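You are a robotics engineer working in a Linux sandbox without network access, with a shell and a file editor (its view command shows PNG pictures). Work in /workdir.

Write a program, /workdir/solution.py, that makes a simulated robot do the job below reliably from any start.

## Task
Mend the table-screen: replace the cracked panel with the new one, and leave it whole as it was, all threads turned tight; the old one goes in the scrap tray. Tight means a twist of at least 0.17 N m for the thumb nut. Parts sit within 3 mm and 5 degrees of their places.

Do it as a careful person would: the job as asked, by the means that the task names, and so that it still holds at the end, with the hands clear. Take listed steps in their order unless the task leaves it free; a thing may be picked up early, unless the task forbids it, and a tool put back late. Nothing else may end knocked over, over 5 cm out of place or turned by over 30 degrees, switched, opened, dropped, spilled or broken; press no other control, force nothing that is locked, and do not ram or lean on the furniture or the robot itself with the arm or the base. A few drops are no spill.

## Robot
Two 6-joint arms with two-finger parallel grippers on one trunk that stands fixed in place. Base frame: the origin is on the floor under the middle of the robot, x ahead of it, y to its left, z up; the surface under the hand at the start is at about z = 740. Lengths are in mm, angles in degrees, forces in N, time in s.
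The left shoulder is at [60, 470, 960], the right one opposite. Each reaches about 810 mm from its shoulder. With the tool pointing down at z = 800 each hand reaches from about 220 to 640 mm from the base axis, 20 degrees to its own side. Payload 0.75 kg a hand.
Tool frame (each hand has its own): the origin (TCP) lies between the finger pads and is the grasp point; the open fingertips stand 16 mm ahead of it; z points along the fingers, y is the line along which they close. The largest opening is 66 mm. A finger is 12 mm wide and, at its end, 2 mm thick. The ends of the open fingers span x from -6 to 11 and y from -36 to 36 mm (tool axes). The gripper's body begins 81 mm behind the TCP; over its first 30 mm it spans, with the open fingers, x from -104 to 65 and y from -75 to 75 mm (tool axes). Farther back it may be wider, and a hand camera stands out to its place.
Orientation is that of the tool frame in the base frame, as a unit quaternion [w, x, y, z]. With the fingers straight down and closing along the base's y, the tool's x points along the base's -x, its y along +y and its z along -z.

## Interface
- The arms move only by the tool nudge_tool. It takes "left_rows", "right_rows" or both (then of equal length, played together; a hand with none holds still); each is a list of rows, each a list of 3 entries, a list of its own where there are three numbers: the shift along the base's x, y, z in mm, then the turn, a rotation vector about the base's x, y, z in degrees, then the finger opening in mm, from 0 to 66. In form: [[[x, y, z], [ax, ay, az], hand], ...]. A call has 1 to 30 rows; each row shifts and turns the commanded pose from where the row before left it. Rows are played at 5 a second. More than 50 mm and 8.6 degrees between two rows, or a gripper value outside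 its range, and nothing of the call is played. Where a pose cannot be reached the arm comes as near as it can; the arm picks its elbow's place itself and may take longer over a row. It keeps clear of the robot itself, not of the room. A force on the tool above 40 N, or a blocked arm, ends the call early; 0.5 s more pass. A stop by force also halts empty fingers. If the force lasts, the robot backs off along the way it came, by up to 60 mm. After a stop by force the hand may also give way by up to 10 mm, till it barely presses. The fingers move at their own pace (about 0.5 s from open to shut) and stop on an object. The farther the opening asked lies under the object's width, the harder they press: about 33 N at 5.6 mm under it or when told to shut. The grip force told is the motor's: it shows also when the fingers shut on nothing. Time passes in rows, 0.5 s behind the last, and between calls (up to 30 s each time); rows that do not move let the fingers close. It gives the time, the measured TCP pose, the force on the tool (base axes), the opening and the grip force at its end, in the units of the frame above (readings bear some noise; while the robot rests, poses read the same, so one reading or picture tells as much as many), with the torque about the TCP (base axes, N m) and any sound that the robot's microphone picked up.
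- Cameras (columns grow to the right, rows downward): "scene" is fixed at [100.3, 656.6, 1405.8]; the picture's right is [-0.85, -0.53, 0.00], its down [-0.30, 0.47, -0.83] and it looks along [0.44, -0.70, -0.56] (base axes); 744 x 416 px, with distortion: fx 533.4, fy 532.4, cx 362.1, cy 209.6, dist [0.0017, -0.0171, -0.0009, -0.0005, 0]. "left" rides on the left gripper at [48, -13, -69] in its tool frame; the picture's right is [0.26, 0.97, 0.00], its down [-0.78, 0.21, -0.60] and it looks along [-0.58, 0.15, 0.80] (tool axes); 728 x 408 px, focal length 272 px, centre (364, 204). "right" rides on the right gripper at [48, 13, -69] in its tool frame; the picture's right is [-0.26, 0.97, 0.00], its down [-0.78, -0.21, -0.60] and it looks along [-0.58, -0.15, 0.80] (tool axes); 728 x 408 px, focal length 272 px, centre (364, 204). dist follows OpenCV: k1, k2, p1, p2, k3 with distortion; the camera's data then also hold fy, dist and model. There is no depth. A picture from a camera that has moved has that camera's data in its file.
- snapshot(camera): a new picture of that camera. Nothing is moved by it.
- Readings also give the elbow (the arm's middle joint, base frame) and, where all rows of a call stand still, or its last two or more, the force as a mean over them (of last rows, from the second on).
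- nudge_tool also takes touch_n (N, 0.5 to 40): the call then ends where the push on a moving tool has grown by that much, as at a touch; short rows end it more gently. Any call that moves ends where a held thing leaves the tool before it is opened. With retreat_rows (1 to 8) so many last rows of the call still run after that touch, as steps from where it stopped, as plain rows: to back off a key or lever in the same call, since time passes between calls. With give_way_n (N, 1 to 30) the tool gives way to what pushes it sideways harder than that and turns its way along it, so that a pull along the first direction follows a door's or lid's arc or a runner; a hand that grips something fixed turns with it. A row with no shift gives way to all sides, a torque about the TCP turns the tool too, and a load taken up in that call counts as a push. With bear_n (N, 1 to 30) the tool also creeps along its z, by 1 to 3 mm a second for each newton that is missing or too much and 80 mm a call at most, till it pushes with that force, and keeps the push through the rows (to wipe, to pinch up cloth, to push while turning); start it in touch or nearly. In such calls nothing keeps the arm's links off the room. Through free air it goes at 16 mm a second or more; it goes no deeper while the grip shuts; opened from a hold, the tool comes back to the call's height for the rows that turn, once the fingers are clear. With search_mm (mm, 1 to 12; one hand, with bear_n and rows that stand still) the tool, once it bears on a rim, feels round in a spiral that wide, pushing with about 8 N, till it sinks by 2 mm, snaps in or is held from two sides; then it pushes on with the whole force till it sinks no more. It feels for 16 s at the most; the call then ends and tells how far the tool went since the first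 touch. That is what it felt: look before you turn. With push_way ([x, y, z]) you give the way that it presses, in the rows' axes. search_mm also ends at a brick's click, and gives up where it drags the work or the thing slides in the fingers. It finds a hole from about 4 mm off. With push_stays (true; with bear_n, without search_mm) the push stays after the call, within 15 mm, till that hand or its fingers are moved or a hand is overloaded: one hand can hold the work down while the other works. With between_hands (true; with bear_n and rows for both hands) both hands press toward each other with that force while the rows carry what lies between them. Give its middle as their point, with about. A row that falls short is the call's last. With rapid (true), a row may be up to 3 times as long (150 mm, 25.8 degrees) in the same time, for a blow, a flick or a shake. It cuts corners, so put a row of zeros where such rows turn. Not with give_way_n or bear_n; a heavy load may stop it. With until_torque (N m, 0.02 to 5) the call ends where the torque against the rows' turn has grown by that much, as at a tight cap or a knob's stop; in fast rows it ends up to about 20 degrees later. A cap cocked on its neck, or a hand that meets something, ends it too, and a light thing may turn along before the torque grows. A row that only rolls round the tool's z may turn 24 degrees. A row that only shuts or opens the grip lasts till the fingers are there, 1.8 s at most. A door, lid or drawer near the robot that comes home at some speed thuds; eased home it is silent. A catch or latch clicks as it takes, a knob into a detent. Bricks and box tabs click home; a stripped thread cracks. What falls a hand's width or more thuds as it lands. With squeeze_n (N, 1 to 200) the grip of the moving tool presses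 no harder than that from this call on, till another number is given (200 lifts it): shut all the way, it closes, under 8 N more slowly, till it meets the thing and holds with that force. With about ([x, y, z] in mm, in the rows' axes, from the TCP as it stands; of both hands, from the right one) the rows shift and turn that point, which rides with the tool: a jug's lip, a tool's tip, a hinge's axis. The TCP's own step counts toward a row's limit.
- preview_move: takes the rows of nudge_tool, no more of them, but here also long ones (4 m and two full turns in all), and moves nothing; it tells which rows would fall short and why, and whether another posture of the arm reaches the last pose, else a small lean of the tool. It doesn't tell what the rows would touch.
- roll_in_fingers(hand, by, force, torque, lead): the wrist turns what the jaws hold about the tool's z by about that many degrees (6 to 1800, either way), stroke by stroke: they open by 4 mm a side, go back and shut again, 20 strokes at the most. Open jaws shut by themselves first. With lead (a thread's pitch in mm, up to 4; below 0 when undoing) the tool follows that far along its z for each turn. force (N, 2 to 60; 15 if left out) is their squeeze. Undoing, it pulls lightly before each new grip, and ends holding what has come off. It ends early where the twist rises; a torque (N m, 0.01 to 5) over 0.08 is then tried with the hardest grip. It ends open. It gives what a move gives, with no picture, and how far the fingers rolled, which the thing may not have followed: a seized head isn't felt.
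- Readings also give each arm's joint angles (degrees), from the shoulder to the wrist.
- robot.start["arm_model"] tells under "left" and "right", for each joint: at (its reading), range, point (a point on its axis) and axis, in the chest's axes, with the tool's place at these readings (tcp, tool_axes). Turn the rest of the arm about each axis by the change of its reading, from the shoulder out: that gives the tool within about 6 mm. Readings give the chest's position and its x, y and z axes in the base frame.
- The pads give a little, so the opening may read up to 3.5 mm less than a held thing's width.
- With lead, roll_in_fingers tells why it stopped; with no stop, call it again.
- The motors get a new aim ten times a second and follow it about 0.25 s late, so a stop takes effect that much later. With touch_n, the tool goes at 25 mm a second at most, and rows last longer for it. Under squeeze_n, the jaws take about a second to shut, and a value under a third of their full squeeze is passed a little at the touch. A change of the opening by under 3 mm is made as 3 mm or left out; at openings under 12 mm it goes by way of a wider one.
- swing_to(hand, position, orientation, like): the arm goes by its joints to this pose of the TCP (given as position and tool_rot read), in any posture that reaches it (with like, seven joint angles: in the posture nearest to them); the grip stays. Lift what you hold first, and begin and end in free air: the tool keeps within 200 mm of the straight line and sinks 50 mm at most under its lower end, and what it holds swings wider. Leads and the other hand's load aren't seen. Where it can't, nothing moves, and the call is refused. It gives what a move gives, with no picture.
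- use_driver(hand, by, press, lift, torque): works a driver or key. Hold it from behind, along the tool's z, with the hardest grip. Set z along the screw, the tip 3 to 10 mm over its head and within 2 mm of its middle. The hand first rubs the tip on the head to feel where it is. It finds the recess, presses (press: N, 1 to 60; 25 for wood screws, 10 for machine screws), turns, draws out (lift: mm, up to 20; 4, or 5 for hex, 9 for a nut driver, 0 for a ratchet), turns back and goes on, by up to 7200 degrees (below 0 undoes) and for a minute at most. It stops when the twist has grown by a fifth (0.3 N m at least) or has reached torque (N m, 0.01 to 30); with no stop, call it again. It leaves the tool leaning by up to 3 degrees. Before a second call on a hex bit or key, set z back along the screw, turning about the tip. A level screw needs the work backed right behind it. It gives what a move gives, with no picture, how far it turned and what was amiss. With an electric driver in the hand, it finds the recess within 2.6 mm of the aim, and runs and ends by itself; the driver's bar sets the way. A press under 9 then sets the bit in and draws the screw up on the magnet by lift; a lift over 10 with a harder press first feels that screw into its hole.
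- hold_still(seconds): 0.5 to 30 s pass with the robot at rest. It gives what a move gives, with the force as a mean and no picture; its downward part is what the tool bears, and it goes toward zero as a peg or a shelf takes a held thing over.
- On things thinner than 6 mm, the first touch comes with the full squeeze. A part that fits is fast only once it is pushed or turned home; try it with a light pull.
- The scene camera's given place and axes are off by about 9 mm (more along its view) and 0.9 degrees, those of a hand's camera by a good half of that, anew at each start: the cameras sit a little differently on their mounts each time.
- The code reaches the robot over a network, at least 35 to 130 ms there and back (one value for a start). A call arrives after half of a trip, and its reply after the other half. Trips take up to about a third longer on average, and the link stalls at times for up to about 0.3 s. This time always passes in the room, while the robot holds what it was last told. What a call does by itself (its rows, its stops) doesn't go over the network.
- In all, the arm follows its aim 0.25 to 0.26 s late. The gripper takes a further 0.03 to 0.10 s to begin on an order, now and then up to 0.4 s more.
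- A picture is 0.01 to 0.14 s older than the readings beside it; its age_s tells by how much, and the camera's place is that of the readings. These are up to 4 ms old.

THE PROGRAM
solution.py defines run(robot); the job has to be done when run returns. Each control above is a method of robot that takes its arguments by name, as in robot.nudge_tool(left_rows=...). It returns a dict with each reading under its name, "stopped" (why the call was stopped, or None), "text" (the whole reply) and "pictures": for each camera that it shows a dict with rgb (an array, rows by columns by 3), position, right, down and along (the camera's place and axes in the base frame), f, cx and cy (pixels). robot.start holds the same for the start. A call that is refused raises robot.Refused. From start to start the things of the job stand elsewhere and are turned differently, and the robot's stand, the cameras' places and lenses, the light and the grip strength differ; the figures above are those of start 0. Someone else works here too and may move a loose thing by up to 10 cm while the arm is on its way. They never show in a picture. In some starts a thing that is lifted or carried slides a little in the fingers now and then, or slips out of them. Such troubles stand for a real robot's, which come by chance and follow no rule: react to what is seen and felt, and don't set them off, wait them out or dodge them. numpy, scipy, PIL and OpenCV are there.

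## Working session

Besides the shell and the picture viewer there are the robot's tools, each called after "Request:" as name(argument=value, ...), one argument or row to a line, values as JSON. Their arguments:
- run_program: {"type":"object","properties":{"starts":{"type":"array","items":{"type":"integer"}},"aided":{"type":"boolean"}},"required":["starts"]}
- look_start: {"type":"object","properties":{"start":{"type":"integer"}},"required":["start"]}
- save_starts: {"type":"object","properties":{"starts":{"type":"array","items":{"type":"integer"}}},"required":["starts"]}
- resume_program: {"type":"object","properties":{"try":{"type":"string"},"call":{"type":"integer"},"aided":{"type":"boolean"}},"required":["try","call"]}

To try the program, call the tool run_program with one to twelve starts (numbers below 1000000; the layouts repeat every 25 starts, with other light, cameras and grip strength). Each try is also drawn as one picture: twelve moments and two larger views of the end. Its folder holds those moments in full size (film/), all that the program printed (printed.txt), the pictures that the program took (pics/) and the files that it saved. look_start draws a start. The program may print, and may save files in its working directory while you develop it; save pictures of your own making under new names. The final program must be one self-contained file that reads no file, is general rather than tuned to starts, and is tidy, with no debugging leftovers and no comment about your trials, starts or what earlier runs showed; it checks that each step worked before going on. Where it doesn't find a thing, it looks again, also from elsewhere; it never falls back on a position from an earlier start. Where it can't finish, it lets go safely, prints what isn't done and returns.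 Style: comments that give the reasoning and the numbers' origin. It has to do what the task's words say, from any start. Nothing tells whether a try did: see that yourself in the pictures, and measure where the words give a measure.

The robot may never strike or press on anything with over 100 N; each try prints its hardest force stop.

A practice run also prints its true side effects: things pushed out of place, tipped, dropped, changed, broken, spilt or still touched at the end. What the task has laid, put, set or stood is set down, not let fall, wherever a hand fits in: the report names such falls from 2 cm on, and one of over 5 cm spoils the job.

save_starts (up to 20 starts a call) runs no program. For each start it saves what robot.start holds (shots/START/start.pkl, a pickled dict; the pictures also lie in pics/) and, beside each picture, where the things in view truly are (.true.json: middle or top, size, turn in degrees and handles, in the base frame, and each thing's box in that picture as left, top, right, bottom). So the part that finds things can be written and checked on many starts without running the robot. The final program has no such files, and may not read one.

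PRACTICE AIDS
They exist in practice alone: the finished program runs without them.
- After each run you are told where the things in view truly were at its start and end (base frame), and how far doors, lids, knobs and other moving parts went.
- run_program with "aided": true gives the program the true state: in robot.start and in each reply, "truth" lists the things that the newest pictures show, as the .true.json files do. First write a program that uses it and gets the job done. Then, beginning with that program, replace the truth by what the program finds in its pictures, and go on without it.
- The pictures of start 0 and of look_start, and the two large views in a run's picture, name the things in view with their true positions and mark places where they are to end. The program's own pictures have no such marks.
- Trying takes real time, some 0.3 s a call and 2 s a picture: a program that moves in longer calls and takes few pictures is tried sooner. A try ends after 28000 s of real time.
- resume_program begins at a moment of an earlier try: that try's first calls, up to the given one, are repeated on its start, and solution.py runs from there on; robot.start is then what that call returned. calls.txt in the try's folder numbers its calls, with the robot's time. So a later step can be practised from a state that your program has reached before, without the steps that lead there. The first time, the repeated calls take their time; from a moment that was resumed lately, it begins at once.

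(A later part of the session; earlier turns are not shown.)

```bash
cd /workdir; cat src/d_arm.py
```

```text
# ---------------------------------------------------------------------------------------------
# Arms
# ---------------------------------------------------------------------------------------------
JOINTS = [0, 1, 3, 4, 5, 6]  # of the seven that are read; the third is fixed
# From shoulder to wrist is 606 mm with the elbow straight. The last 13 mm take 24 degrees of
# the elbow, where the arm is no longer to be steered finely.
REACH = 593.0


class Friction:
    """How far each joint stops short of its aim: a sag by its load, and friction against its way.

    The lag is the sum of five terms, each with a factor that a Kalman filter learns: the load,
    the way, the way times the load, and two more that hold only near the present posture.
    """
    HALF = np.array([0.17, 0.75, 0.4, 0.2, 0.2, 0.22])  # usual friction, in degrees of lag

    def __init__(self):
        self.factors = np.zeros((6, 5))
        self.factors[:, 1] = self.HALF
        self.factors[1:3, 0] = 0.6
        self.cov = np.array([np.diag(np.square(half * np.array([1, 0.4, 0.3, 0.3, 0.1]))) for half in self.HALF])

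    @staticmethod
    def terms(load, way):
        return np.c_[load, way, way * np.abs(load), np.ones(6), way]

    def lag(self, load, way):
        return (self.terms(load, way) * self.factors).sum(1)

    def forget(self, travel):
        """What holds near one posture fades over some 20 degrees of travel."""
        kept = np.exp(-travel / 20)
        fade = np.array([1, 1, 1, kept, kept])
        self.factors *= fade
        self.cov *= np.outer(fade, fade)
        self.cov += (1.01 - kept ** 2) * self.HALF[:, None, None] ** 2 * np.diag([0, 0, 0, 0.2, 0.1]) ** 2

    def learn(self, load, way, lag, moved):
        terms = self.terms(load, way)
        miss = np.clip(lag - self.lag(load, way), -1, 1)
        for j in np.flatnonzero(way):
            if abs(moved[j]) < 0.01:
                miss[j] += 0.15 * way[j] * self.HALF[j]  # it has not moved: the friction is still higher
            gain = self.cov[j] @ terms[j] / (terms[j] @ self.cov[j] @ terms[j] + 0.1 ** 2)
            self.factors[j] += gain * miss[j]
            self.cov[j] -= np.outer(gain, terms[j] @ self.cov[j])


class Arm:
    """One arm. Joint readings are off by constant offsets, which the Scene learns from pictures.

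    Each joint also stops short of its aim by its friction, up to a degree (8 mm at the hand).
    The arm keeps track of its aim and of that lag both ways, and aims beyond by just as much.
    """

    def __init__(self, robot, name):
        start = robot.start
        model = start["arm_model"][name]
        chest = pose(start["chest position"], np.array(start["chest axes"]).T)
        self.robot, self.name = robot, name
        self.side = 1 if name == "left" else -1
        self.axes = np.array(model["axis"])[JOINTS] @ chest[:3, :3].T
        self.axes /= norm(self.axes, axis=1)[:, None]
        self.pivots = apply(chest, np.array(model["point"])[JOINTS])
        self.at = np.array(model["at"])[JOINTS]
        self.limits = np.array(model["range"])[JOINTS]
        self.rest = chest @ pose(model["tcp"], Rotation.from_matrix(np.array(model["tool_axes"]).T).as_matrix())
        self.shoulder = self.pivots[1]
        self.hand_length = norm(self.rest[:3, 3] - self.pivots[4])
        self.spin = np.sign(self.axes[5] @ self.rest[:3, 2])  # the last joint's way about the tool's z
        self.offsets = np.zeros(6)
        self.slack = np.eye(4)  # what the offsets leave unexplained at this posture
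        self.travel = 0.0       # joint travel since the last picture
        self.missed = []        # postures of which it fell short, as it keeps clear of the robot itself
        self.read(start)
        self.camera = Camera(start["pictures"][name], self.forward(self.q)[0])
        self.opening = 66.0
        self.friction = Friction()
        self.aim, self.command = self.q.copy(), self.forward(self.q)[0]

    # -- geometry --

    def forward(self, q):
        """The tool's pose at these joint angles, and its twist for a degree of each joint."""
        frame, axes, pivots = np.eye(4), [], []
        for axis, pivot, spin in zip(self.axes, self.pivots, turn(self.axes * (q - self.at)[:, None])):
            axes.append(frame[:3, :3] @ axis)
            pivots.append(frame[:3, :3] @ pivot + frame[:3, 3])
            frame = frame @ pose(pivot - spin @ pivot, spin)
        tool = frame @ self.rest
        return tool, np.r_[np.array(axes).T, np.cross(axes, tool[:3, 3] - np.array(pivots)).T * RAD]

    def stretch(self, tool):
        return norm(tool[:3, 3] - self.hand_length * tool[:3, 2] - self.shoulder)

    def solve(self, tool, seed):
        """The joint angles nearest to the seed that give this pose, or None."""
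        if self.stretch(tool) > REACH + 10:
            return None
        q = np.array(seed, float)
        scale = np.array([4, 4, 4, 1, 1, 1.0])
        for _ in range(60):
            now, slopes = self.forward(q)
            miss = between(now, tool) * scale
            if norm(miss) < 0.01:
                return q
            slopes = slopes * scale[:, None]
            step = np.linalg.solve(slopes.T @ slopes + 0.01 * np.eye(6), slopes.T @ miss)
            q += step * min(1, 15 / np.abs(step).max())
        return None

    def posture(self, tool, seed=None):
        """Joint readings that put the tool truly there, clear of the joints' limits, or None."""
        if seed is None:
            # Elbow up and wrist bent down, with the waist turned to the wrist.
            wrist = tool[:3, 3] - self.hand_length * tool[:3, 2] - self.shoulder
            waist = np.degrees(np.arctan2(wrist[1], wrist[0])) * self.axes[0, 2]
            seed = [waist, 20, 70, 0, 80, 0]
            seed[5] = np.clip(between(self.forward(seed)[0], tool)[:3] @ tool[:3, 2] * self.spin, -150, 150)
        q = self.solve(tool @ inv(self.slack), seed + self.offsets)
        if q is None:
            return None
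        q -= self.offsets
        if abs(q[5]) > 180:
            q[5] = wrap(q[5])
        inside = (q > self.limits[:, 0] + 2).all() and (q < self.limits[:, 1] - 2).all()
        return q if inside and sum(np.abs(q - missed).max() < 8 for missed in self.missed) < 2 else None

    def tool_at(self, q):
        return self.forward(q + self.offsets)[0] @ self.slack

    def world(self):
        return self.tool_at(self.q)

    def read(self, reply):
        def get(key):
            return np.array(reply[self.name + "_" + key], float)
        # Angles are told to 0.1 degree, the place to 0.1 mm: together they are finer than either.
        told = pose(get("position"), Rotation.from_quat(np.roll(get("tool_rot"), -1)).as_matrix())
        q = get("joint angles")[JOINTS]
        tool, slopes = self.forward(q)
        weight = np.array([0.25, 0.25, 0.25, 0.1, 0.1, 0.1])
        q += np.linalg.solve(slopes.T @ (slopes * weight[:, None]) + np.eye(6),
                             slopes.T @ (weight * between(tool, told)))
        if hasattr(self, "q"):
            self.travel += norm((q - self.q) * [1, 1, 1, 1, 1, 0.3])
        self.q = q
        self.width, self.squeeze = float(get("grip_width")), float(get("grasp_force"))
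        self.twist = float(get("torque") @ told[:3, 2])

    # -- motion --

    def loads(self, q):
        """Gravity's torque on each joint, as a share of about the most that it can be."""
        tool, slopes = self.forward(q)
        sink = slopes[5] / RAD + np.cross(slopes[:3].T, -0.6 * self.hand_length * tool[:3, 2])[:, 2]
        return sink / [530, 530, 300, 80, 80, 80]

    def row_to(self, aim, opening):
        """The row that takes the command to this aim. The robot rounds shifts to 0.1 mm."""
        step = between(self.command, self.forward(aim)[0])
        shift, spin = np.round(step[3:], 1), np.round(step[:3], 2)
        self.command = pose(self.command[:3, 3] + shift, turn(spin) @ self.command[:3, :3])
        self.aim, self.opening = np.array(aim), opening
        return [shift.tolist(), spin.tolist(), float(opening)]

    def send(self, aims, opening=None, **options):
        """Play joint aims, one a row."""
        opening = self.opening if opening is None else opening
        aims = [part for last, aim in zip([self.aim] + aims, aims) for part in self.split(last, aim)]
        for k in range(0, len(aims), 30):
            rows = [self.row_to(aim, opening) for aim in aims[k:k + 30]]
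            reply = self.robot.nudge_tool(**{self.name + "_rows": rows}, **options)
            self.read(reply)
            if reply["stopped"]:
                # A stop leaves the robot's aim unknown; a swing to where the arm is sets it anew.
                self.swing(self.at_ease())
                raise Trouble(f"the {self.name} arm was {reply['stopped']}")

    def swing(self, q):
        """Go to these joint readings by swing_to, which makes the robot's aim known."""
        told = self.forward(q)[0]
        quaternion = np.roll(Rotation.from_matrix(told[:3, :3]).as_quat(), 1)
        self.read(self.robot.swing_to(hand=self.name, position=told[:3, 3].tolist(),
                                      orientation=quaternion.tolist(), like=np.insert(q, 2, 0).tolist()))
        self.aim, self.command = np.array(q), told

    def follow(self, path, learn=True, ease=True):
        """Go through these joint readings, one a row. Then ease the joints, or else keep pushing."""
        before = self.q.copy()
        steps = np.diff([before] + list(path), axis=0)
        # A joint that has under 0.04 degrees to go (0.3 mm at the hand) is left alone.
        live = np.abs(np.array(path) - before).max(0) > 0.04
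        way, aims = np.zeros(6), []
        for k, q in enumerate(path):
            ahead = steps[k:k + 2].sum(0)
            way = np.where(live & (np.abs(ahead) > 0.003), np.sign(ahead), way)
            lag = self.friction.lag(self.loads(q), way)
            if k == 0 and len(path) > 1:
                aims.append(before + lag)  # the first row only takes up the friction
            aims.append(q + lag)
        pull, load = aims[-1], self.loads(path[-1])
        aims += [pull, path[-1] + self.friction.lag(load, 0 * way) if ease else pull]
        self.send(aims)
        if np.abs(self.q - path[-1]).max() > 6:
            self.missed.append(path[-1])
            self.swing(self.at_ease())
            raise Trouble(f"the {self.name} arm fell short")
        self.friction.forget(norm(self.q - before))
        if learn:
            self.friction.learn(load, way, pull - self.q, self.q - before)

    def split(self, start, aim):
        """Aims that lead on to this one by steps within a row's 50 mm and 8.6 degrees."""
        step = between(self.forward(start)[0], self.forward(aim)[0])
        only_rolls = norm((aim - start)[:5]) < 1e-6
        if norm(step[:3]) < (23.5 if only_rolls else 8.5) and norm(step[3:]) < 49:
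            return [aim]
        middle = (start + aim) / 2
        return self.split(start, middle) + self.split(middle, aim)

    @staticmethod
    def paced(count):
        """Fractions of the way for so many full rows, with a gentle start and end."""
        pace = np.array([1.0] if count <= 1 else [0.5] + [1.0] * (count - 1) + [0.5, 0.2])
        return np.cumsum(pace) / pace.sum()

    def straight(self, start, goal, speed):
        """The tool's poses, one a row, on a straight line (speed in mm/s)."""
        step = between(start, goal)
        count = int(np.ceil(5 * max(norm(step[3:]) / speed, norm(step[:3]) / 30)))
        return [pose(start[:3, 3] + part * step[3:], turn(part * step[:3]) @ start[:3, :3])
                for part in self.paced(count)]

    def trace(self, tools, q):
        """The postures that lead on from this one through these poses without a jump, or None."""
        path = [q]
        for tool in tools:
            path.append(self.posture(tool, path[-1]))
            if path[-1] is None or np.abs(path[-1] - path[-2]).max() > 60:
                return None
        return path[1:]

    def smooth(self, stops):
        """If straight lines through these poses keep well off the joints' limits and a straight wrist."""
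        q = self.posture(stops[0])
        tools = [tool for start, goal in zip(stops, stops[1:]) for tool in self.straight(start, goal, 150)]
        path = None if q is None else self.trace(tools, q)
        return path is not None and all(q[4] > 20 and (np.abs(q - self.limits.T) > 8).all() for q in path)

    def line(self, goal, speed=100.0, **manner):
        path = self.trace(self.straight(self.world(), goal, speed), self.q)
        if path is None:
            raise Trouble(f"the {self.name} arm can't reach {np.round(goal[:3, 3])}")
        self.follow(path, **manner)

    def touch_down(self, goal, beyond):
        """Lower the tool by short steps toward a pose till it is held up. False if it sinks this far past.

        Friction hides a light touch from the force reading, but the soft arm simply stays behind.
        Friction alone may hold a step up too, so a stall well above the goal has to come twice.
        """
        # Near its shoulder the arm is stiffer, and the steps are shorter.
        step, stalls = min(5, norm((goal[:3, 3] - self.shoulder)[:2]) / 80), 0
        while True:
            height = self.world()[2, 3] - goal[2, 3]
            if height < -beyond or stalls > (height > 2):
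                return height >= -beyond
            self.line(shifted(goal, UP * (height - step * (1 + 0.4 * stalls))), 25, learn=False)
            stalls = stalls + 1 if self.world()[2, 3] - goal[2, 3] > height - 0.3 * step else 0

    def joint_path(self, start, stop, speed=200.0):
        """Rows from one posture to another by the joints, which keeps them inside their limits."""
        here = self.tool_at(start)
        step = between(here, self.tool_at(stop))
        rows = max(5 * norm(step[3:]) / speed, norm(step[:3]) / 7.5, np.abs(stop - start).max() / 7.5)
        path = []
        for part in self.paced(int(np.ceil(rows))):
            q = start + (stop - start) * part
            # Where the hand doesn't turn, it is mostly close to something, and goes straight.
            straight = None if norm(step[:3]) > 1 else self.posture(shifted(here, part * step[3:]), q)
            path.append(q if straight is None else straight)
        return path

    def settle(self, goal, within=0.8, tries=3):
        """Correct till the tool is at the goal. Returns how far off it stays.

        A small move ends about 1 mm from its aim, by chance, so it is simply made again.
        """
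        for k in range(tries + 1):
            miss = between(self.world(), goal)
            off = max(norm(miss[3:] * [1, 1, 0.6]), 1.2 * norm(miss[:3]))
            if off < within or k == tries:
                return off
            self.line(goal, 30)

    def at_ease(self):
        """The aim at which the joints stay where they are, and push on nothing."""
        return self.q + self.friction.lag(self.loads(self.q), np.zeros(6))

    def relax(self):
        self.send([self.at_ease()])

    def grip(self, opening, force=None):
        self.send([self.aim], opening, **({} if force is None else {"squeeze_n": force}))

    def roll(self, to):
        """Turn the last joint alone, so that friction holds the rest of the arm where it is."""
        start, by = self.aim.copy(), to - self.aim[5]
        count = max(1, int(np.ceil(abs(by) / 23)))
        self.send([start + [0, 0, 0, 0, 0, by * (k + 1) / count] for k in range(count)])
```

```bash
cd /workdir; cat src/e_scene.py
```

```text
# ---------------------------------------------------------------------------------------------
# What is where: one Kalman filter over both arms' errors and the poses of all things
# ---------------------------------------------------------------------------------------------
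# How far the joints' readings are off (the wrist's most), and what a constant offset leaves
# unexplained at the tool from one posture to the next. Both were measured with the cameras.
OFFSET_DOUBT = [1.5, 1.2, 1.5, 3.5, 3.0, 3.5]
SLACK_DOUBT = [0.3, 0.3, 0.25, 0.9, 0.9, 0.9]
# Things that are in place show 0.7 to 1.0 of their outline, misplaced ones under 0.5. A nut on the
# table may show less, as its shadow has its colour, but nothing else there could pass for it.
SURE, SURE_OF_NUT = 0.6, 0.45


def on_table(shift, yaw):
    """Doubt about a thing that stands upright on the table."""
    return [0.1, 0.1, yaw, shift, shift, 0.3]


class Thing:
    """A rigid thing. Its pose is kept in the frame of what bears it: table, hand or stand."""

    def __init__(self, name, shape, rest=None, yaws=range(0, 180, 9)):
        self.name, self.shape = name, shape
        self.rest = np.eye(4) if rest is None else rest  # its pose on the table, but for place and turn
        self.yaws = yaws                                 # the turns that look different
        corners = np.concatenate([prism.corners for prism in shape])
        self.middle = (corners.min(0) + corners.max(0)) / 2
        self.breadth = np.ptp(corners, axis=0)[:2].min() / 2
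        self.parent, self.pose = None, None
        self.fallen = False  # it may lie any way up
        self.shelves = []    # low things on which it may come to lie

    def world(self):
        return self.pose if self.parent is None else self.parent.world() @ self.pose

    def lowest(self):
        return min(apply(self.world(), prism.corners)[:, 2].min() for prism in self.shape)

    def placed(self):
        return self.pose is not None and (not isinstance(self.parent, Thing) or self.parent.placed())

    def root(self):
        """The thing that rests on the table or in a hand and bears this one, or this one itself."""
        return self.parent.root() if isinstance(self.parent, Thing) else self

    def edge_on(self, arm):
        """If this is a plate, and the arm's camera is within 12 degrees of its plane."""
        sight = (inv(self.world()) @ arm.world() @ arm.camera.mount)[:3, 3] - self.middle
        return self.breadth < 5 and abs(sight[0]) < 0.2 * norm(sight)

    def rides_on(self, other):
        return other in (self, self.parent) or (isinstance(self.parent, Thing) and self.parent.rides_on(other))


class Scene:
    def __init__(self, robot, arms, things):
        self.robot, self.arms, self.things = robot, arms, things
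        self.slot = {arm: 12 * k for k, arm in enumerate(arms)}
        self.slot.update({thing: 12 * len(arms) + 6 * k for k, thing in enumerate(things)})
        self.cov = np.diag(np.square((OFFSET_DOUBT + SLACK_DOUBT) * len(arms) + [1.0] * 6 * len(things)))
        self.random = np.random.default_rng(0)
        self.cells = np.stack(np.meshgrid(np.arange(150, 700, 10.0), np.arange(-700, 800, 10.0), TABLE,
                                          indexing="ij"), -1)[:, :, 0]
        self.bare = np.zeros(self.cells.shape[:2], np.float32)  # where bare table has been seen

    def group(self, thing):
        """The thing, and all that rides on it."""
        return [thing] + [other for other in self.things if other is not thing and other.rides_on(thing)]

    def put(self, thing, parent, where, doubt):
        """Start a thing's pose anew, in its parent's frame."""
        block = slice(self.slot[thing], self.slot[thing] + 6)
        self.cov[block], self.cov[:, block] = 0, 0
        thing.parent, thing.pose = parent, where
        self.loosen(thing, doubt)

    def hand_over(self, thing, parent, doubt):
        where = thing.world()
        self.put(thing, parent, where if parent is None else inv(parent.world()) @ where, doubt)

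    def loosen(self, thing, doubt, frame=None):
        """A thing may have moved by about so much, in its own axes or in those of this frame."""
        block = slice(self.slot[thing], self.slot[thing] + 6)
        axes = np.eye(6) if frame is None else carry(inv(thing.world()) @ frame)
        self.cov[block, block] += axes @ np.diag(np.square(doubt)) @ axes.T

    def unsettle(self, thing, shift, spin):
        """A thing may have slid by about so much: on the table, or else between the finger pads."""
        if thing.parent in self.arms and thing.world()[2, 3] > TABLE + 8:
            self.loosen(thing, [spin / 5, spin, spin / 5, shift, shift / 8, shift], thing.parent.world())
        else:
            self.loosen(thing, on_table(shift, spin), pose(thing.world()[:3, 3]))

    def age(self):
        """The farther an arm has moved, the less its last picture says about its slack."""
        for arm in self.arms:
            kept = np.exp(-arm.travel / 40)
            block = slice(self.slot[arm] + 6, self.slot[arm] + 12)
            self.cov[block] *= kept
            self.cov[:, block] *= kept
            self.cov[block, block] += (1 - kept ** 2) * np.diag(np.square(SLACK_DOUBT))
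            arm.slack = twisted(np.eye(4), kept * between(np.eye(4), arm.slack))
            arm.travel = 0.0

    def sway(self, frame):
        """The twist (base frame) of an arm's tool or a thing for each entry of the state."""
        if frame is None:
            return np.zeros((6, len(self.cov)))
        at, where = self.slot[frame], frame.world()
        if isinstance(frame, Thing):
            out = self.sway(frame.parent)
            out[:, at:at + 6] = carry(where)
        else:
            out = self.sway(None)
            tool, slopes = frame.forward(frame.q + frame.offsets)
            out[:, at:at + 6] = carry(pose(tool[:3, 3])) @ slopes
            out[:, at + 6:at + 12] = carry(where)
        return out

    def state(self):
        return ([(arm.offsets, arm.slack) for arm in self.arms], [thing.pose for thing in self.things])

    def set_state(self, state, change):
        for arm, (offsets, slack) in zip(self.arms, state[0]):
            at = self.slot[arm]
            arm.offsets, arm.slack = offsets + change[at:at + 6], twisted(slack, change[at + 6:at + 12])
        for thing, where in zip(self.things, state[1]):
            at = self.slot[thing]
            thing.pose = None if where is None else twisted(where, change[at:at + 6])

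    def shoot(self, arm):
        picture = self.robot.snapshot(camera=arm.name)["pictures"][arm.name]
        return Shot(arm.camera, picture["rgb"], arm.width)

    def outline(self, arm, shot, things):
        """The outline of these things in the picture, and for each of its points the thing."""
        eye = inv(arm.world() @ arm.camera.mount)
        owners, solids = [], []
        for thing in self.things:
            if thing.placed() and thing.shape[0].paint != NOTHING:
                frame = eye @ thing.world()
                shape, (before, beside, _) = thing.shape, inv(frame)[:3, 3]
                if thing.edge_on(arm):
                    shape = PANEL_FROM_ABOVE if abs(beside) < PANEL_HALF + 20 else shape
                elif thing.breadth < 5 and thing in things and thing.root() is thing:
                    shape = shape + FLOWERS[np.sign(before)]
                owners += [thing] * len(shape)
                solids += [(prism, frame) for prism in shape]
        wanted = [k for k, thing in enumerate(owners) if thing in things and solids[k][0].trust]
        for other in self.arms:
            if other is not arm:
                solids += [(prism, eye @ other.world()) for prism in gripper_shape(round(other.width))]
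        outline = Outline(shot, solids, wanted)
        return outline, np.array([things.index(owners[k]) for k in outline.solid], int)

    def relative(self, arm, thing):
        """The thing's twist as the arm's camera sees it, for each entry of the state."""
        return carry(inv(arm.world() @ arm.camera.mount)) @ (self.sway(thing) - self.sway(arm))

    def seek(self, arm, shot, thing, things, near):
        """The change of state that lays a thing's outline best on its paint, within the doubt."""
        outline, _ = self.outline(arm, shot, [other for other in things if other.rides_on(thing)])
        if len(outline.points) < 5:
            return np.zeros(len(self.cov))
        pick = np.linspace(0, len(outline.points) - 1, min(120, len(outline.points))).astype(int)
        points, normals, paints = outline.points[pick], outline.normals[pick], outline.paint[pick]
        weight = (outline.sign * outline.weight)[pick] / outline.weight[pick].sum()
        middle = pose(points.mean(0))
        view = carry(inv(middle)) @ self.relative(arm, thing)
        doubt = view @ self.cov @ view.T + 1e-6 * np.eye(6)
        slope = arm.camera.slope(points, normals) @ carry(middle)
        best, spread = np.zeros(6), 1.5 * doubt
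        if near:
            # The thing lies on its paint already; just its depth and its turn are still open.
            spread = inv(inv(spread) + np.diag(1 / np.array([8, 8, 8, 12, 12, 30.0]) ** 2))
        for _ in range(6):
            # Candidates are drawn closer and closer round the best, on less and less blur.
            blur = np.sqrt(np.mean(((slope @ spread) * slope).sum(1)))
            if blur < 1.2:
                break
            twists = self.random.multivariate_normal(best, spread, 2500)
            moved = np.einsum("kij,nj->kni", turn(twists[:, :3]), points - middle[:3, 3])
            pixels = arm.camera.pixel(moved + middle[:3, 3] + twists[:, None, 3:])
            score = -0.004 * ((twists @ inv(doubt)) * twists).sum(1)
            width = np.clip(blur / 6, 1.0, 4.0)
            for paint in np.unique(paints):
                soft, these = cv2.GaussianBlur(shot.paint[paint], (0, 0), width), paints == paint
                at, way = pixels[:, these], (1.5 + width) * normals[these]
                score += (sample(soft, at - way) - sample(soft, at + way)) * shot.free(at, 0) @ weight[these]
            top = twists[np.argsort(-score)[:25]]
            best, spread = top[:3].mean(0), 0.7 * np.cov(top.T) + 0.05 * spread
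        return self.cov @ view.T @ np.linalg.solve(doubt, best)

    def refine(self, arm, shot, things, start, change):
        """Draw the outlines onto the picture's edges, beginning with this change of the state.

        Gives a mark, the change, what the picture adds to the knowledge of the state (None if it
        doesn't bear the things out) and the share of each thing's outline that it shows.
        """
        known = inv(self.cov)
        for reach in (6, 4, 2.5, 2, 2):
            self.set_state(start, change)
            outline, owner = self.outline(arm, shot, things)
            if not len(owner):
                return -np.inf, change, None, dict.fromkeys(things, 0.0)
            way, found = shot.find_edges(outline, reach)
            slope = arm.camera.slope(outline.points, outline.normals)
            rows = np.zeros((len(way), len(change)))
            for k, thing in enumerate(things):
                rows[owner == k] = slope[owner == k] @ self.relative(arm, thing)
            step = np.zeros(len(change))
            for _ in range(3):
                # Edges are found to 0.2 px, but errors of the shapes are common to many points,
                # so each counts as 0.7 px; and points far off the fit count less and less.
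                miss = way - rows @ step
                trust = found * outline.weight / 0.7 ** 2 / (1 + (3 * miss / reach) ** 2)
                gained = rows.T @ (rows * trust[:, None])
                step = np.linalg.solve(known + gained, rows.T @ (trust * way) - known @ change)
            change = change + step
        weight = outline.weight
        borne = weight * found * (np.abs(way - rows @ step) < 1.2)
        # Less than about 25 px of outline says too little to call a thing found.
        share = borne.sum() / max(weight.sum(), 5)
        fits = share > (SURE_OF_NUT if all(thing.shape[0].paint == BRASS for thing in things) else SURE)
        for root in {thing.root() for thing in things}:
            own = np.array([thing.root() is root for thing in things])[owner]
            fits &= borne[own].sum() + 3 > (weight[own].sum() + 3) / 2
            if root.parent is None:
                # A rail that was pushed along its length still fits but for its ends.
                ways = slope[own, 3:] @ (inv(arm.world() @ arm.camera.mount) @ root.world())[:3, :3]
                ways = np.square(ways[:, :2] / norm(ways, axis=1, keepdims=True))
                fits &= (borne[own] @ ways + 1 > (weight[own] @ ways + 1) / 3).all()
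        shares = {thing: borne[owner == k].sum() / max(weight[owner == k].sum(), 5) for k, thing in enumerate(things)}
        DEV.setdefault('cands', {})[id(shares)] = share, {thing: weight[owner == k].sum() for k, thing in enumerate(things)}, np.sqrt(change @ known @ change)  # DEV
        return share - 0.002 * change @ known @ change, change, gained if fits else None, shares

    def fit(self, arm, shot, things, near=False):
        """Fit the things' outlines to a picture. If it doesn't bear them out, nothing is changed."""
        self.age()
        start, sought = self.state(), np.zeros(len(self.cov))
        for thing in things:
            if thing.root() is thing:
                sought += self.seek(arm, shot, thing, things, near)
                self.set_state(start, sought)
        # Paint alone may mislead, so the poses as they were thought to be get their chance too.
        self.mark, change, gained, self.shares = max(
            (self.refine(arm, shot, things, start, change) for change in (sought, 0 * sought)), key=lambda fit: fit[0])
        self.share, self.seen, self.surprise = DEV.pop('cands', {}).get(id(self.shares), (0, self.shares, 0))  # DEV
        if gained is None:
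            self.set_state(start, 0 * change)
            return False
        self.set_state(start, change)
        cov = inv(inv(self.cov) + gained)
        self.cov = (cov + cov.T) / 2
        return True

    def look(self, arm, *things):
        """Take a picture and fit these things, with all that rides on them. True if they fit."""
        self.shot = self.shoot(arm)
        return self.fit(arm, self.shot, [other for thing in things for other in self.group(thing)])

    def covered(self, arm, shot, things):
        """The pixels behind the hand's own fingers, the other gripper or one of these things."""
        eye, mask = inv(arm.world() @ arm.camera.mount), shot.mask.copy()
        for prism, frame in self.solids(things, [other for other in self.arms if other is not arm]):
            points = apply(eye @ frame, np.r_[prism.corners, prism.points])
            points = points[points[:, 2] > 15]
            if len(points) > 2:
                cv2.fillConvexPoly(mask, cv2.convexHull(np.int32(arm.camera.pixel(points))), 1)
        return cv2.dilate(mask, np.ones((5, 5), np.uint8))

    def note_table(self, arm, shot):
        """Enter into the map where the picture shows bare table, and where something else."""
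        points = apply(inv(arm.world() @ arm.camera.mount), self.cells)
        pixels = arm.camera.pixel(points)
        seen = shot.free(pixels) & (points[..., 2] > 20) & (norm(points, axis=2) < 650)
        seen &= sample(self.covered(arm, shot, self.things), pixels) == 0
        # The median wipes out specks of paint, which are up to 8 mm wide.
        wood = cv2.medianBlur(np.uint8(255 * shot.paint[WOOD]), 13) / 255
        self.bare[seen] = sample(wood, pixels)[seen]

    def guess(self, arm, shot, thing, places):
        """Try a thing at all these places on the table: where do its paints agree best?

        Gives the pose, the area that agrees (pixels) and the share of it that is in view there.
        """
        eye = inv(arm.world() @ arm.camera.mount)
        places = places[np.abs(arm.camera.pixel(apply(eye, places)) / arm.camera.size - 0.5).max(1) < 0.6]
        places = places[places[:, 0] > TABLE_FRONT + thing.breadth]
        if not len(places):
            return None, 0.0, 0.0
        before = thing.parent, thing.pose
        thing.parent, thing.pose = None, thing.rest
        group = self.group(thing)
        patches = [(prism.paint, *prism.patches(self.random), frame)
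                   for prism, frame in self.solids(group) if prism.trust]
        thing.parent, thing.pose = before
        points = np.concatenate([apply(frame, at) for _, at, _, frame in patches])
        areas = np.concatenate([area @ frame[:3, :3].T for _, _, area, frame in patches])
        paints = np.concatenate([[paint] * len(at) for paint, at, _, _ in patches])
        # A pixel counts for its own paint, and against where it has none of the group's paints.
        alien = 1 - np.max([shot.paint[paint] for paint in set(paints)], 0)
        free = 1 - self.covered(arm, shot, [])
        free[[0, -1]], free[:, [0, -1]] = 0, 0
        others = [other for other in self.things if other not in group + thing.shelves]
        open_to_it = free * (1 - self.covered(arm, shot, others))
        maps = np.zeros((OTHER,) + free.shape, np.float32)
        for paint in set(paints):
            maps[paint] = cv2.GaussianBlur(shot.paint[paint] - alien, (0, 0), 2) * open_to_it
        if points[:, 2].max() < 35:
            # Round a low thing its paint has to end, or else any wide dark patch would do as the tray.
            angles = np.arange(40) * 9 * RAD
            ring = np.c_[np.cos(angles), np.sin(angles), 0 * angles]
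            ring *= (np.abs(points).max(0) * 1.2 + 8) / np.abs(ring).max(1, keepdims=True)
            points, paints = np.r_[points, ring], np.r_[paints, [NOTHING] * len(ring)]
            areas = np.r_[areas, np.tile(UP * np.maximum(areas[:, 2], 0).sum() / len(ring), (len(ring), 1))]
            maps[NOTHING] = cv2.GaussianBlur(alien - 1, (0, 0), 2) * free
        origins, best = apply(eye, places), (None, 0.0, 0.0)
        for yaw in thing.yaws:
            axes = eye[:3, :3] @ turn(UP * yaw)
            at = np.float32(origins[:, None] + points @ axes.T)
            size = np.maximum(-(at * (areas @ axes.T)).sum(2), 0) / np.maximum(at[..., 2], 50) ** 3
            column, row = np.int32(np.clip(arm.camera.pixel(at) + 0.5, 0, arm.camera.size - 1)).T
            scores = (maps[paints[:, None], row, column] * size.T).sum(0) * arm.camera.f ** 2
            k = scores.argmax()
            if scores[k] > best[1]:
                best = (upright(*places[k], yaw) @ thing.rest, scores[k],
                        np.average(free[row[:, k], column[:, k]], weights=size[k] * (paints != NOTHING)))
        return best

    def shelved(self, arm, thing, where):
        """A thing that seems to lie in or behind a low one lies on it, so much nearer to the camera."""
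        eye, middle = inv(arm.world() @ arm.camera.mount), apply(where, thing.middle)
        solids = [(prism, eye @ shifted(frame, UP * thing.middle[2])) for prism, frame in self.solids(thing.shelves)]
        depth = min(1.0, first_hit(solids, apply(eye, [middle]))[0][0])
        return shifted(where, (1 - depth) * (inv(eye)[:3, 3] - middle))

    def rate_lies(self, arm, shot, nut):
        """How well a picture bears out each way in which a nut may lie there, and the poses that fit best."""
        self.age()
        place, marks, poses = (*apply(nut.world(), nut.middle)[:2], nut.lowest()), [], []
        circle = turn(np.outer(range(0, 360, 30), UP))[:, 0]
        for lie in NUT_LIES:
            self.put(nut, None, shifted(lie, place), [0.01] * 6)
            self.unsettle(nut, 5, 6)
            start = self.state()
            marks.append(self.refine(arm, shot, [nut], start, self.seek(arm, shot, nut, [nut], False))[0])
            poses.append(nut.pose)
            # Upright or upside down, the outline is just the head's; but the dark bore is elsewhere.
            view = inv(arm.world() @ arm.camera.mount) @ nut.pose
            facing = -view[:3, 2] @ view[:3, 3] / norm(view[:3, 3])
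            view = view @ pose(UP * NUT_HIGH * (facing > 0))
            inner, outer = (sample(shot.rgb.sum(2), arm.camera.pixel(apply(view, radius * circle))).mean() + 10
                            for radius in (1.7, 4.5))
            marks[-1] += 0.25 * np.clip(np.log(outer / inner), 0, 1.5) * (abs(facing) > 0.4)
            self.set_state(start, np.zeros(len(self.cov)))
        log('  lies', np.array(marks))
        return np.maximum(marks, 0), poses

    def confirm(self, arm, shot, thing, where):
        """Fit a thing that was guessed to rest there on the table. True if it does."""
        before = thing.parent, thing.pose, self.cov.copy()
        self.put(thing, None, where, [0.01] * 6)
        self.unsettle(thing, 30, 10)
        if self.fit(arm, shot, self.group(thing), near=True):
            return True
        thing.parent, thing.pose, self.cov = before
        return False

    def solids(self, things, arms=()):
        """All prisms of these things and grippers, each with its pose."""
        out = [(prism, thing.world()) for thing in things if thing.placed() for prism in thing.shape]
        return out + [(prism, arm.world()) for arm in arms for prism in gripper_shape(round(arm.width))]


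def clearance(moving, fixed, enough=40.0):
    """About the least gap between two sets of solids; below 0 where they meet."""
    least = enough
    if not fixed:
        return least
    middles = np.array([apply(frame, prism.middle) for prism, frame in fixed])
    radii = np.array([prism.radius for prism, _ in fixed])
    for prism, frame in moving:
        apart = norm(middles - apply(frame, prism.middle), axis=1) - radii - prism.radius
        for k in np.flatnonzero(apart < least):
            other, other_frame = fixed[k]
            relative = inv(other_frame) @ frame
            # One face of the other prism with all corners well beyond it settles the matter.
            if (apply(relative, prism.corners) @ other.normals.T - other.levels).min(0).max() < least:
                least = min(least, other.gap(apply(relative, prism.points)).min(),
                            prism.gap(apply(inv(relative), other.points)).min())
    return least
```

```bash
cd /workdir; cat src/f_work.py
```

```text
# ---------------------------------------------------------------------------------------------
# Looking, travelling, picking and placing
# ---------------------------------------------------------------------------------------------
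def eye_pose(camera, target, heading, pitch, distance):
    """The tool's pose that has the target 20 degrees over the picture's middle, clear of the fingers."""
    sight = turn(UP * heading) @ turn([0, pitch, 0])
    axes = sight @ turn([0, -20, 0]) @ np.array([[0, 0, 1], [1, 0, 0], [0, 1, 0]])
    return pose(target - distance * sight[:, 0], axes) @ inv(camera.mount)


def room(tool, load, obstacles, spare=0):
    """The least gap round a hand's solids (tool frame) at this pose, the table included, which it may touch."""
    moving = [(prism, tool @ frame) for prism, frame in load]
    lowest = min(apply(frame, prism.corners)[:, 2].min() for prism, frame in moving)
    return min(clearance(moving, obstacles) - spare, lowest - TABLE + 2)


def hand(opening):
    return [(prism, np.eye(4)) for prism in gripper_shape(round(opening))]


def table_grid(middle, half, step=10.0):
    """Places on the table round a point, as far as the arms can reach."""
    x, y = np.meshgrid(*(np.arange(m - h, m + h + 1, step) for m, h in zip(middle, half)))
    return np.c_[x.ravel(), y.ravel(), np.full(x.size, TABLE)][x.ravel() < 650]


class Worker:
    """The two arms among the things."""

    def __init__(self, robot, things):
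        self.arms = [Arm(robot, "left"), Arm(robot, "right")]
        self.scene = Scene(robot, self.arms, things)

    def other(self, arm):
        return self.arms[arm is self.arms[0]]

    def held(self, arm):
        return next((thing for thing in self.scene.things if thing.parent is arm), None)

    def by_nearness(self, point):
        return sorted(self.arms, key=lambda arm: norm(arm.shoulder - point))

    # -- travelling --

    def load(self, arm):
        things = [thing for thing in self.scene.things if thing.rides_on(arm)]
        to_tool = inv(arm.world())
        return hand(arm.width) + [(prism, to_tool @ frame) for prism, frame in self.scene.solids(things)]

    def obstacles(self, arm, *but):
        things = [thing for thing in self.scene.things if not any(map(thing.rides_on, (arm, *but)))]
        return self.scene.solids(things, [self.other(arm)]) + [(PLATFORM, np.eye(4))]

    @staticmethod
    def home(arm):
        """High up on the arm's own side, out of the other arm's way."""
        return pose((240, 330 * arm.side, 1080), DOWN)

    @staticmethod
    def raised(arm, tool, by):
        """The pose so much higher, drawn toward the shoulder as far as the reach demands."""
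        tool = shifted(tool, UP * by)
        for _ in range(20):
            if arm.stretch(tool) > REACH:
                inward = (arm.shoulder - tool[:3, 3]) * [1, 1, 0]
                tool = shifted(tool, 10 * inward / norm(inward))
        return tool

    def route(self, arm, goal, spare=25.0):
        """A path to the goal that keeps so far from everything (less only over its ends), or None."""
        here, load, obstacles = arm.world(), self.load(arm), self.obstacles(arm)
        ends = [(tool[:3, 3], min(room(tool, load, obstacles), spare) - 3) for tool in (here, goal)]

        def clear(q):
            tool = arm.tool_at(q)
            need = min(spare, *(gap + 0.15 * norm((tool[:3, 3] - place) * [1, 1, 0.1]) for place, gap in ends))
            return room(tool, load, obstacles) >= need

        def exits(tool):
            """Ways out of a tight spot: up, or first toward the robot, or first back along the fingers."""
            starts = [[], [shifted(tool, (-50, 0, 0))], [tool @ pose(-UP * 50)]]
            ways = [start + [self.raised(arm, (start or [tool])[0], by)] * (by > 0)
                    for start in starts for by in (0, 60, 170)]
            ways = [[arm.posture(stop) for stop in way] for way in ways]
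            return [way for way in ways if all(q is not None for q in way)]

        def length(stops):
            return sum(15 + norm((b - a) * [1, 1, 1, 0.3, 0.3, 0.1]) for a, b in zip([arm.q] + stops, stops))

        end = arm.posture(goal)
        if end is None:
            return None
        ways = [out + middle + over[::-1] + [end] for out in exits(here) for over in exits(goal)
                for middle in ([], [arm.posture(self.home(arm))])]
        legs = {}
        for stops in sorted(ways, key=length):
            path = [arm.q]
            for start, stop in zip([arm.q] + stops, stops):
                key = (*start, *stop)
                if key not in legs:
                    leg = arm.joint_path(start, stop)
                    free = all(clear(q) and clear((q + last) / 2) for q, last in zip(leg, [start] + leg))
                    legs[key] = leg if free else None
                if legs[key] is None:
                    break
                path += legs[key]
            else:
                return path[1:]
        return None

    def travel(self, arm, goal):
        path = self.route(arm, goal) or self.route(arm, goal, 8)
        if path is None:
            raise Trouble(f"the {arm.name} arm has no free way to {np.round(goal[:3, 3])}")
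        arm.follow(path)

    def retire(self, arm):
        if norm(between(arm.world(), self.home(arm))) > 30:
            self.travel(arm, self.home(arm))

    # -- looking --

    def face(self, arm, target, heading=0.0, pitch=52.0, distance=340.0, keep_out=(), thing=None):
        """Take the hand to where it sees the target as nearly like this as it can. False if nowhere.

        If the target is a thing, no other one may hide it.
        """
        load, obstacles = self.load(arm), self.obstacles(arm) + list(keep_out)
        others = self.scene.solids([other for other in self.scene.things
                                    if thing and not other.rides_on(thing) and other.shape[0].paint != NOTHING])
        changes = product((0, 15, -15, 30, -30, 50, -50, 75, -75), (0, 10, -10, 22), (0, 50, -50, 110))
        for change in sorted(changes, key=lambda c: norm(np.divide(c, (25, 12, 60)))):
            tool = eye_pose(arm.camera, target, *np.add((heading, pitch, distance), change))
            eye = inv(tool @ arm.camera.mount)
            rays = apply(eye, target + 15 * np.r_[np.eye(3), -np.eye(3)[:2]])
            if (arm.stretch(tool) < REACH and room(tool, load, obstacles) > 35
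                    and first_hit([(prism, eye @ frame) for prism, frame in others], rays)[0].min() > 0.92
                    and arm.posture(tool) is not None):
                path = self.route(arm, tool)
                if path is not None:
                    arm.follow(path)
                    return True
        return False

    @staticmethod
    def good_side(thing):
        """The heading from which to look at a thing: a thin plate shows best from 45 degrees."""
        return wrap(yaw_of(thing.world()) + 45, 90) if thing.breadth < 5 else 0.0

    def spot(self, arm, thing, near=None):
        """Seek a thing on the table from where the hand is. Gives its likely place and if it is sure."""
        shot = self.scene.shoot(arm)
        places = table_grid((420, 0), (220, 650), 14) if near is None else table_grid(near[:2], (140, 140))
        where, area, shown = self.scene.guess(arm, shot, thing, places)
        if area < 60:
            return None, False
        where = self.scene.shelved(arm, thing, where)
        lies = NUT_LIES[1::3] if thing.fallen else [np.eye(4)]
        found = shown > 0.85 and any(self.scene.confirm(arm, shot, thing, where @ lie) for lie in lies)
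        if found:
            self.scene.note_table(arm, shot)
        return apply(thing.world() if found else where, thing.middle), found

    def search(self, thing):
        """Find a thing on the table: where it is thought to be, and else along the whole table."""
        hint, aims = None, []
        if thing.placed():
            hint, heading = apply(thing.world(), thing.middle), self.good_side(thing)
            aims = [(hint, wrap(heading + more, 135)) for more in (0, 45, -45)]
        aims += [(np.array([400, y, TABLE + 50]), 0) for y in (0, 250, -250, 450, -450)]
        for count, (target, heading) in enumerate(aims):
            arms = sorted(self.by_nearness(target), key=lambda arm: self.held(arm) is not None)
            near = hint if count == 0 else None
            # What is glimpsed at a picture's border, or edge-on, is then looked at squarely.
            for _ in range(3):
                arm = next((arm for arm in arms if self.make_way(arm)
                            and self.face(arm, target, heading, thing=None if near is None else thing)), None)
                if arm is None:
                    break
                near, found = self.spot(arm, thing, near)
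                if found and norm(near - target) < 90 and not thing.edge_on(arm):
                    return arm
                heading = self.good_side(thing) if found else wrap(heading + 40, 135)
                if near is None:
                    break
                target = near
        raise Trouble(f"the {thing.name} is nowhere to be seen")

    def make_way(self, arm):
        """Send the other arm home, if it is free to go."""
        if self.held(self.other(arm)) is None:
            self.retire(self.other(arm))
        return True

    def see(self, arm, *things):
        """Look at these things and at all that they stand on. Raises Trouble if they aren't there."""
        roots = list(dict.fromkeys(thing.root() for thing in things))
        if self.scene.look(arm, *roots):
            return
        for root in roots:
            self.scene.unsettle(root, 8, 6)
        if not self.scene.look(arm, *roots):
            raise Trouble(f"the {' or the '.join(root.name for root in roots)} isn't seen where it should be")

    def locate(self, arm, thing, distance=300.0):
        """Make sure of where a thing is, with this arm if it can, as someone may have moved it."""
        root = thing.root()
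        self.make_way(arm)
        if root.placed():
            self.scene.unsettle(root, 3, 2)
            if (self.face(arm, apply(root.world(), root.middle), self.good_side(root), distance=distance, thing=root)
                    and self.scene.look(arm, root)):
                self.scene.note_table(arm, self.scene.shot)
                return
        self.search(root)
        self.make_way(arm)

    def study(self, nut):
        """See from close by and from three sides how a fallen nut lies."""
        scene, marks, views = self.scene, 0, 0
        for heading, pitch in ((-45, 50), (45, 50), (0, 65)):
            target = apply(nut.world(), nut.middle)
            for arm in self.by_nearness(target):
                if self.make_way(arm) and self.face(arm, target, heading, pitch, 150, thing=nut):
                    shot = scene.shoot(arm)
                    more, poses = scene.rate_lies(arm, shot, nut)
                    marks, views = marks + more, views + 1
                    scene.put(nut, None, poses[marks.argmax()], [0.01] * 6)
                    scene.unsettle(nut, 3, 5)
                    scene.fit(arm, shot, [nut])
                    log('lie', marks.argmax(), np.sort(marks)[-4:], np.argsort(marks)[-4:], truth('thumb nut'))
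                    break
        if np.max(marks) <= SURE_OF_NUT * views:
            raise Trouble(f"the {nut.name} isn't seen well enough to tell how it lies")

    # -- picking and placing --

    def reach_round(self, arm, thing, grip, opening, heights):
        """Bring the open fingers down round a thing, looking at it from each of these heights."""
        self.make_way(arm)
        arm.grip(opening)
        for count, height in enumerate(heights):
            goal = thing.world() @ grip @ pose(-UP * height)
            if count == 0:
                self.travel(arm, goal)
            else:
                arm.line(goal, 60)
            self.scene.unsettle(thing.root(), 2, 1)
            self.see(arm, thing)
        arm.line(thing.world() @ grip, 40)
        arm.settle(thing.world() @ grip, 1.0)

    def clasp(self, arm, thing, width, force=200):
        """Shut the fingers on a thing, which reads up to 3.5 mm thinner than it is."""
        arm.grip(0, force)
        if not np.min(width) - 4.5 < arm.width < np.max(width) + 2:
            raise Trouble(f"the fingers shut to {arm.width} mm on the {thing.name}")

    def take(self, arm, thing, grip):
        """From now on, reckon the pose of a thing in the fingers from the hand's."""
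        self.scene.hand_over(thing, arm, [1, 1, 1, 1, 1, 1])
        # The pads centre the thing between them and turn it square to themselves.
        twist = turn_of(thing.pose[:3, :3] @ grip[:3, :3]) * [0, 1, 0]
        thing.pose = pose(apply(thing.pose, grip[:3, 3]) * [1, 0, 1], turn(twist)) @ inv(grip)

    def bring(self, arm, where):
        """The tool's pose that has the held thing there."""
        return where @ inv(self.held(arm).pose)

    def rise(self, arm, by, speed=80.0):
        arm.line(shifted(arm.world(), UP * by), speed, learn=self.held(arm) is None)

    @staticmethod
    def back_off(arm, by):
        arm.line(arm.world() @ pose(-UP * by), 80)

    def bare_gap(self):
        """For each cell of the table's map, the way to the nearest one that isn't known to be bare."""
        return 10 * cv2.distanceTransform(np.uint8(self.scene.bare > 0.5), cv2.DIST_L2, 5) - 5

    def on_bare(self, gaps, points):
        cell = (points[..., :2] - self.scene.cells[0, 0, :2]) / 10
        return map_coordinates(gaps, np.moveaxis(cell, -1, 0), order=1)
```

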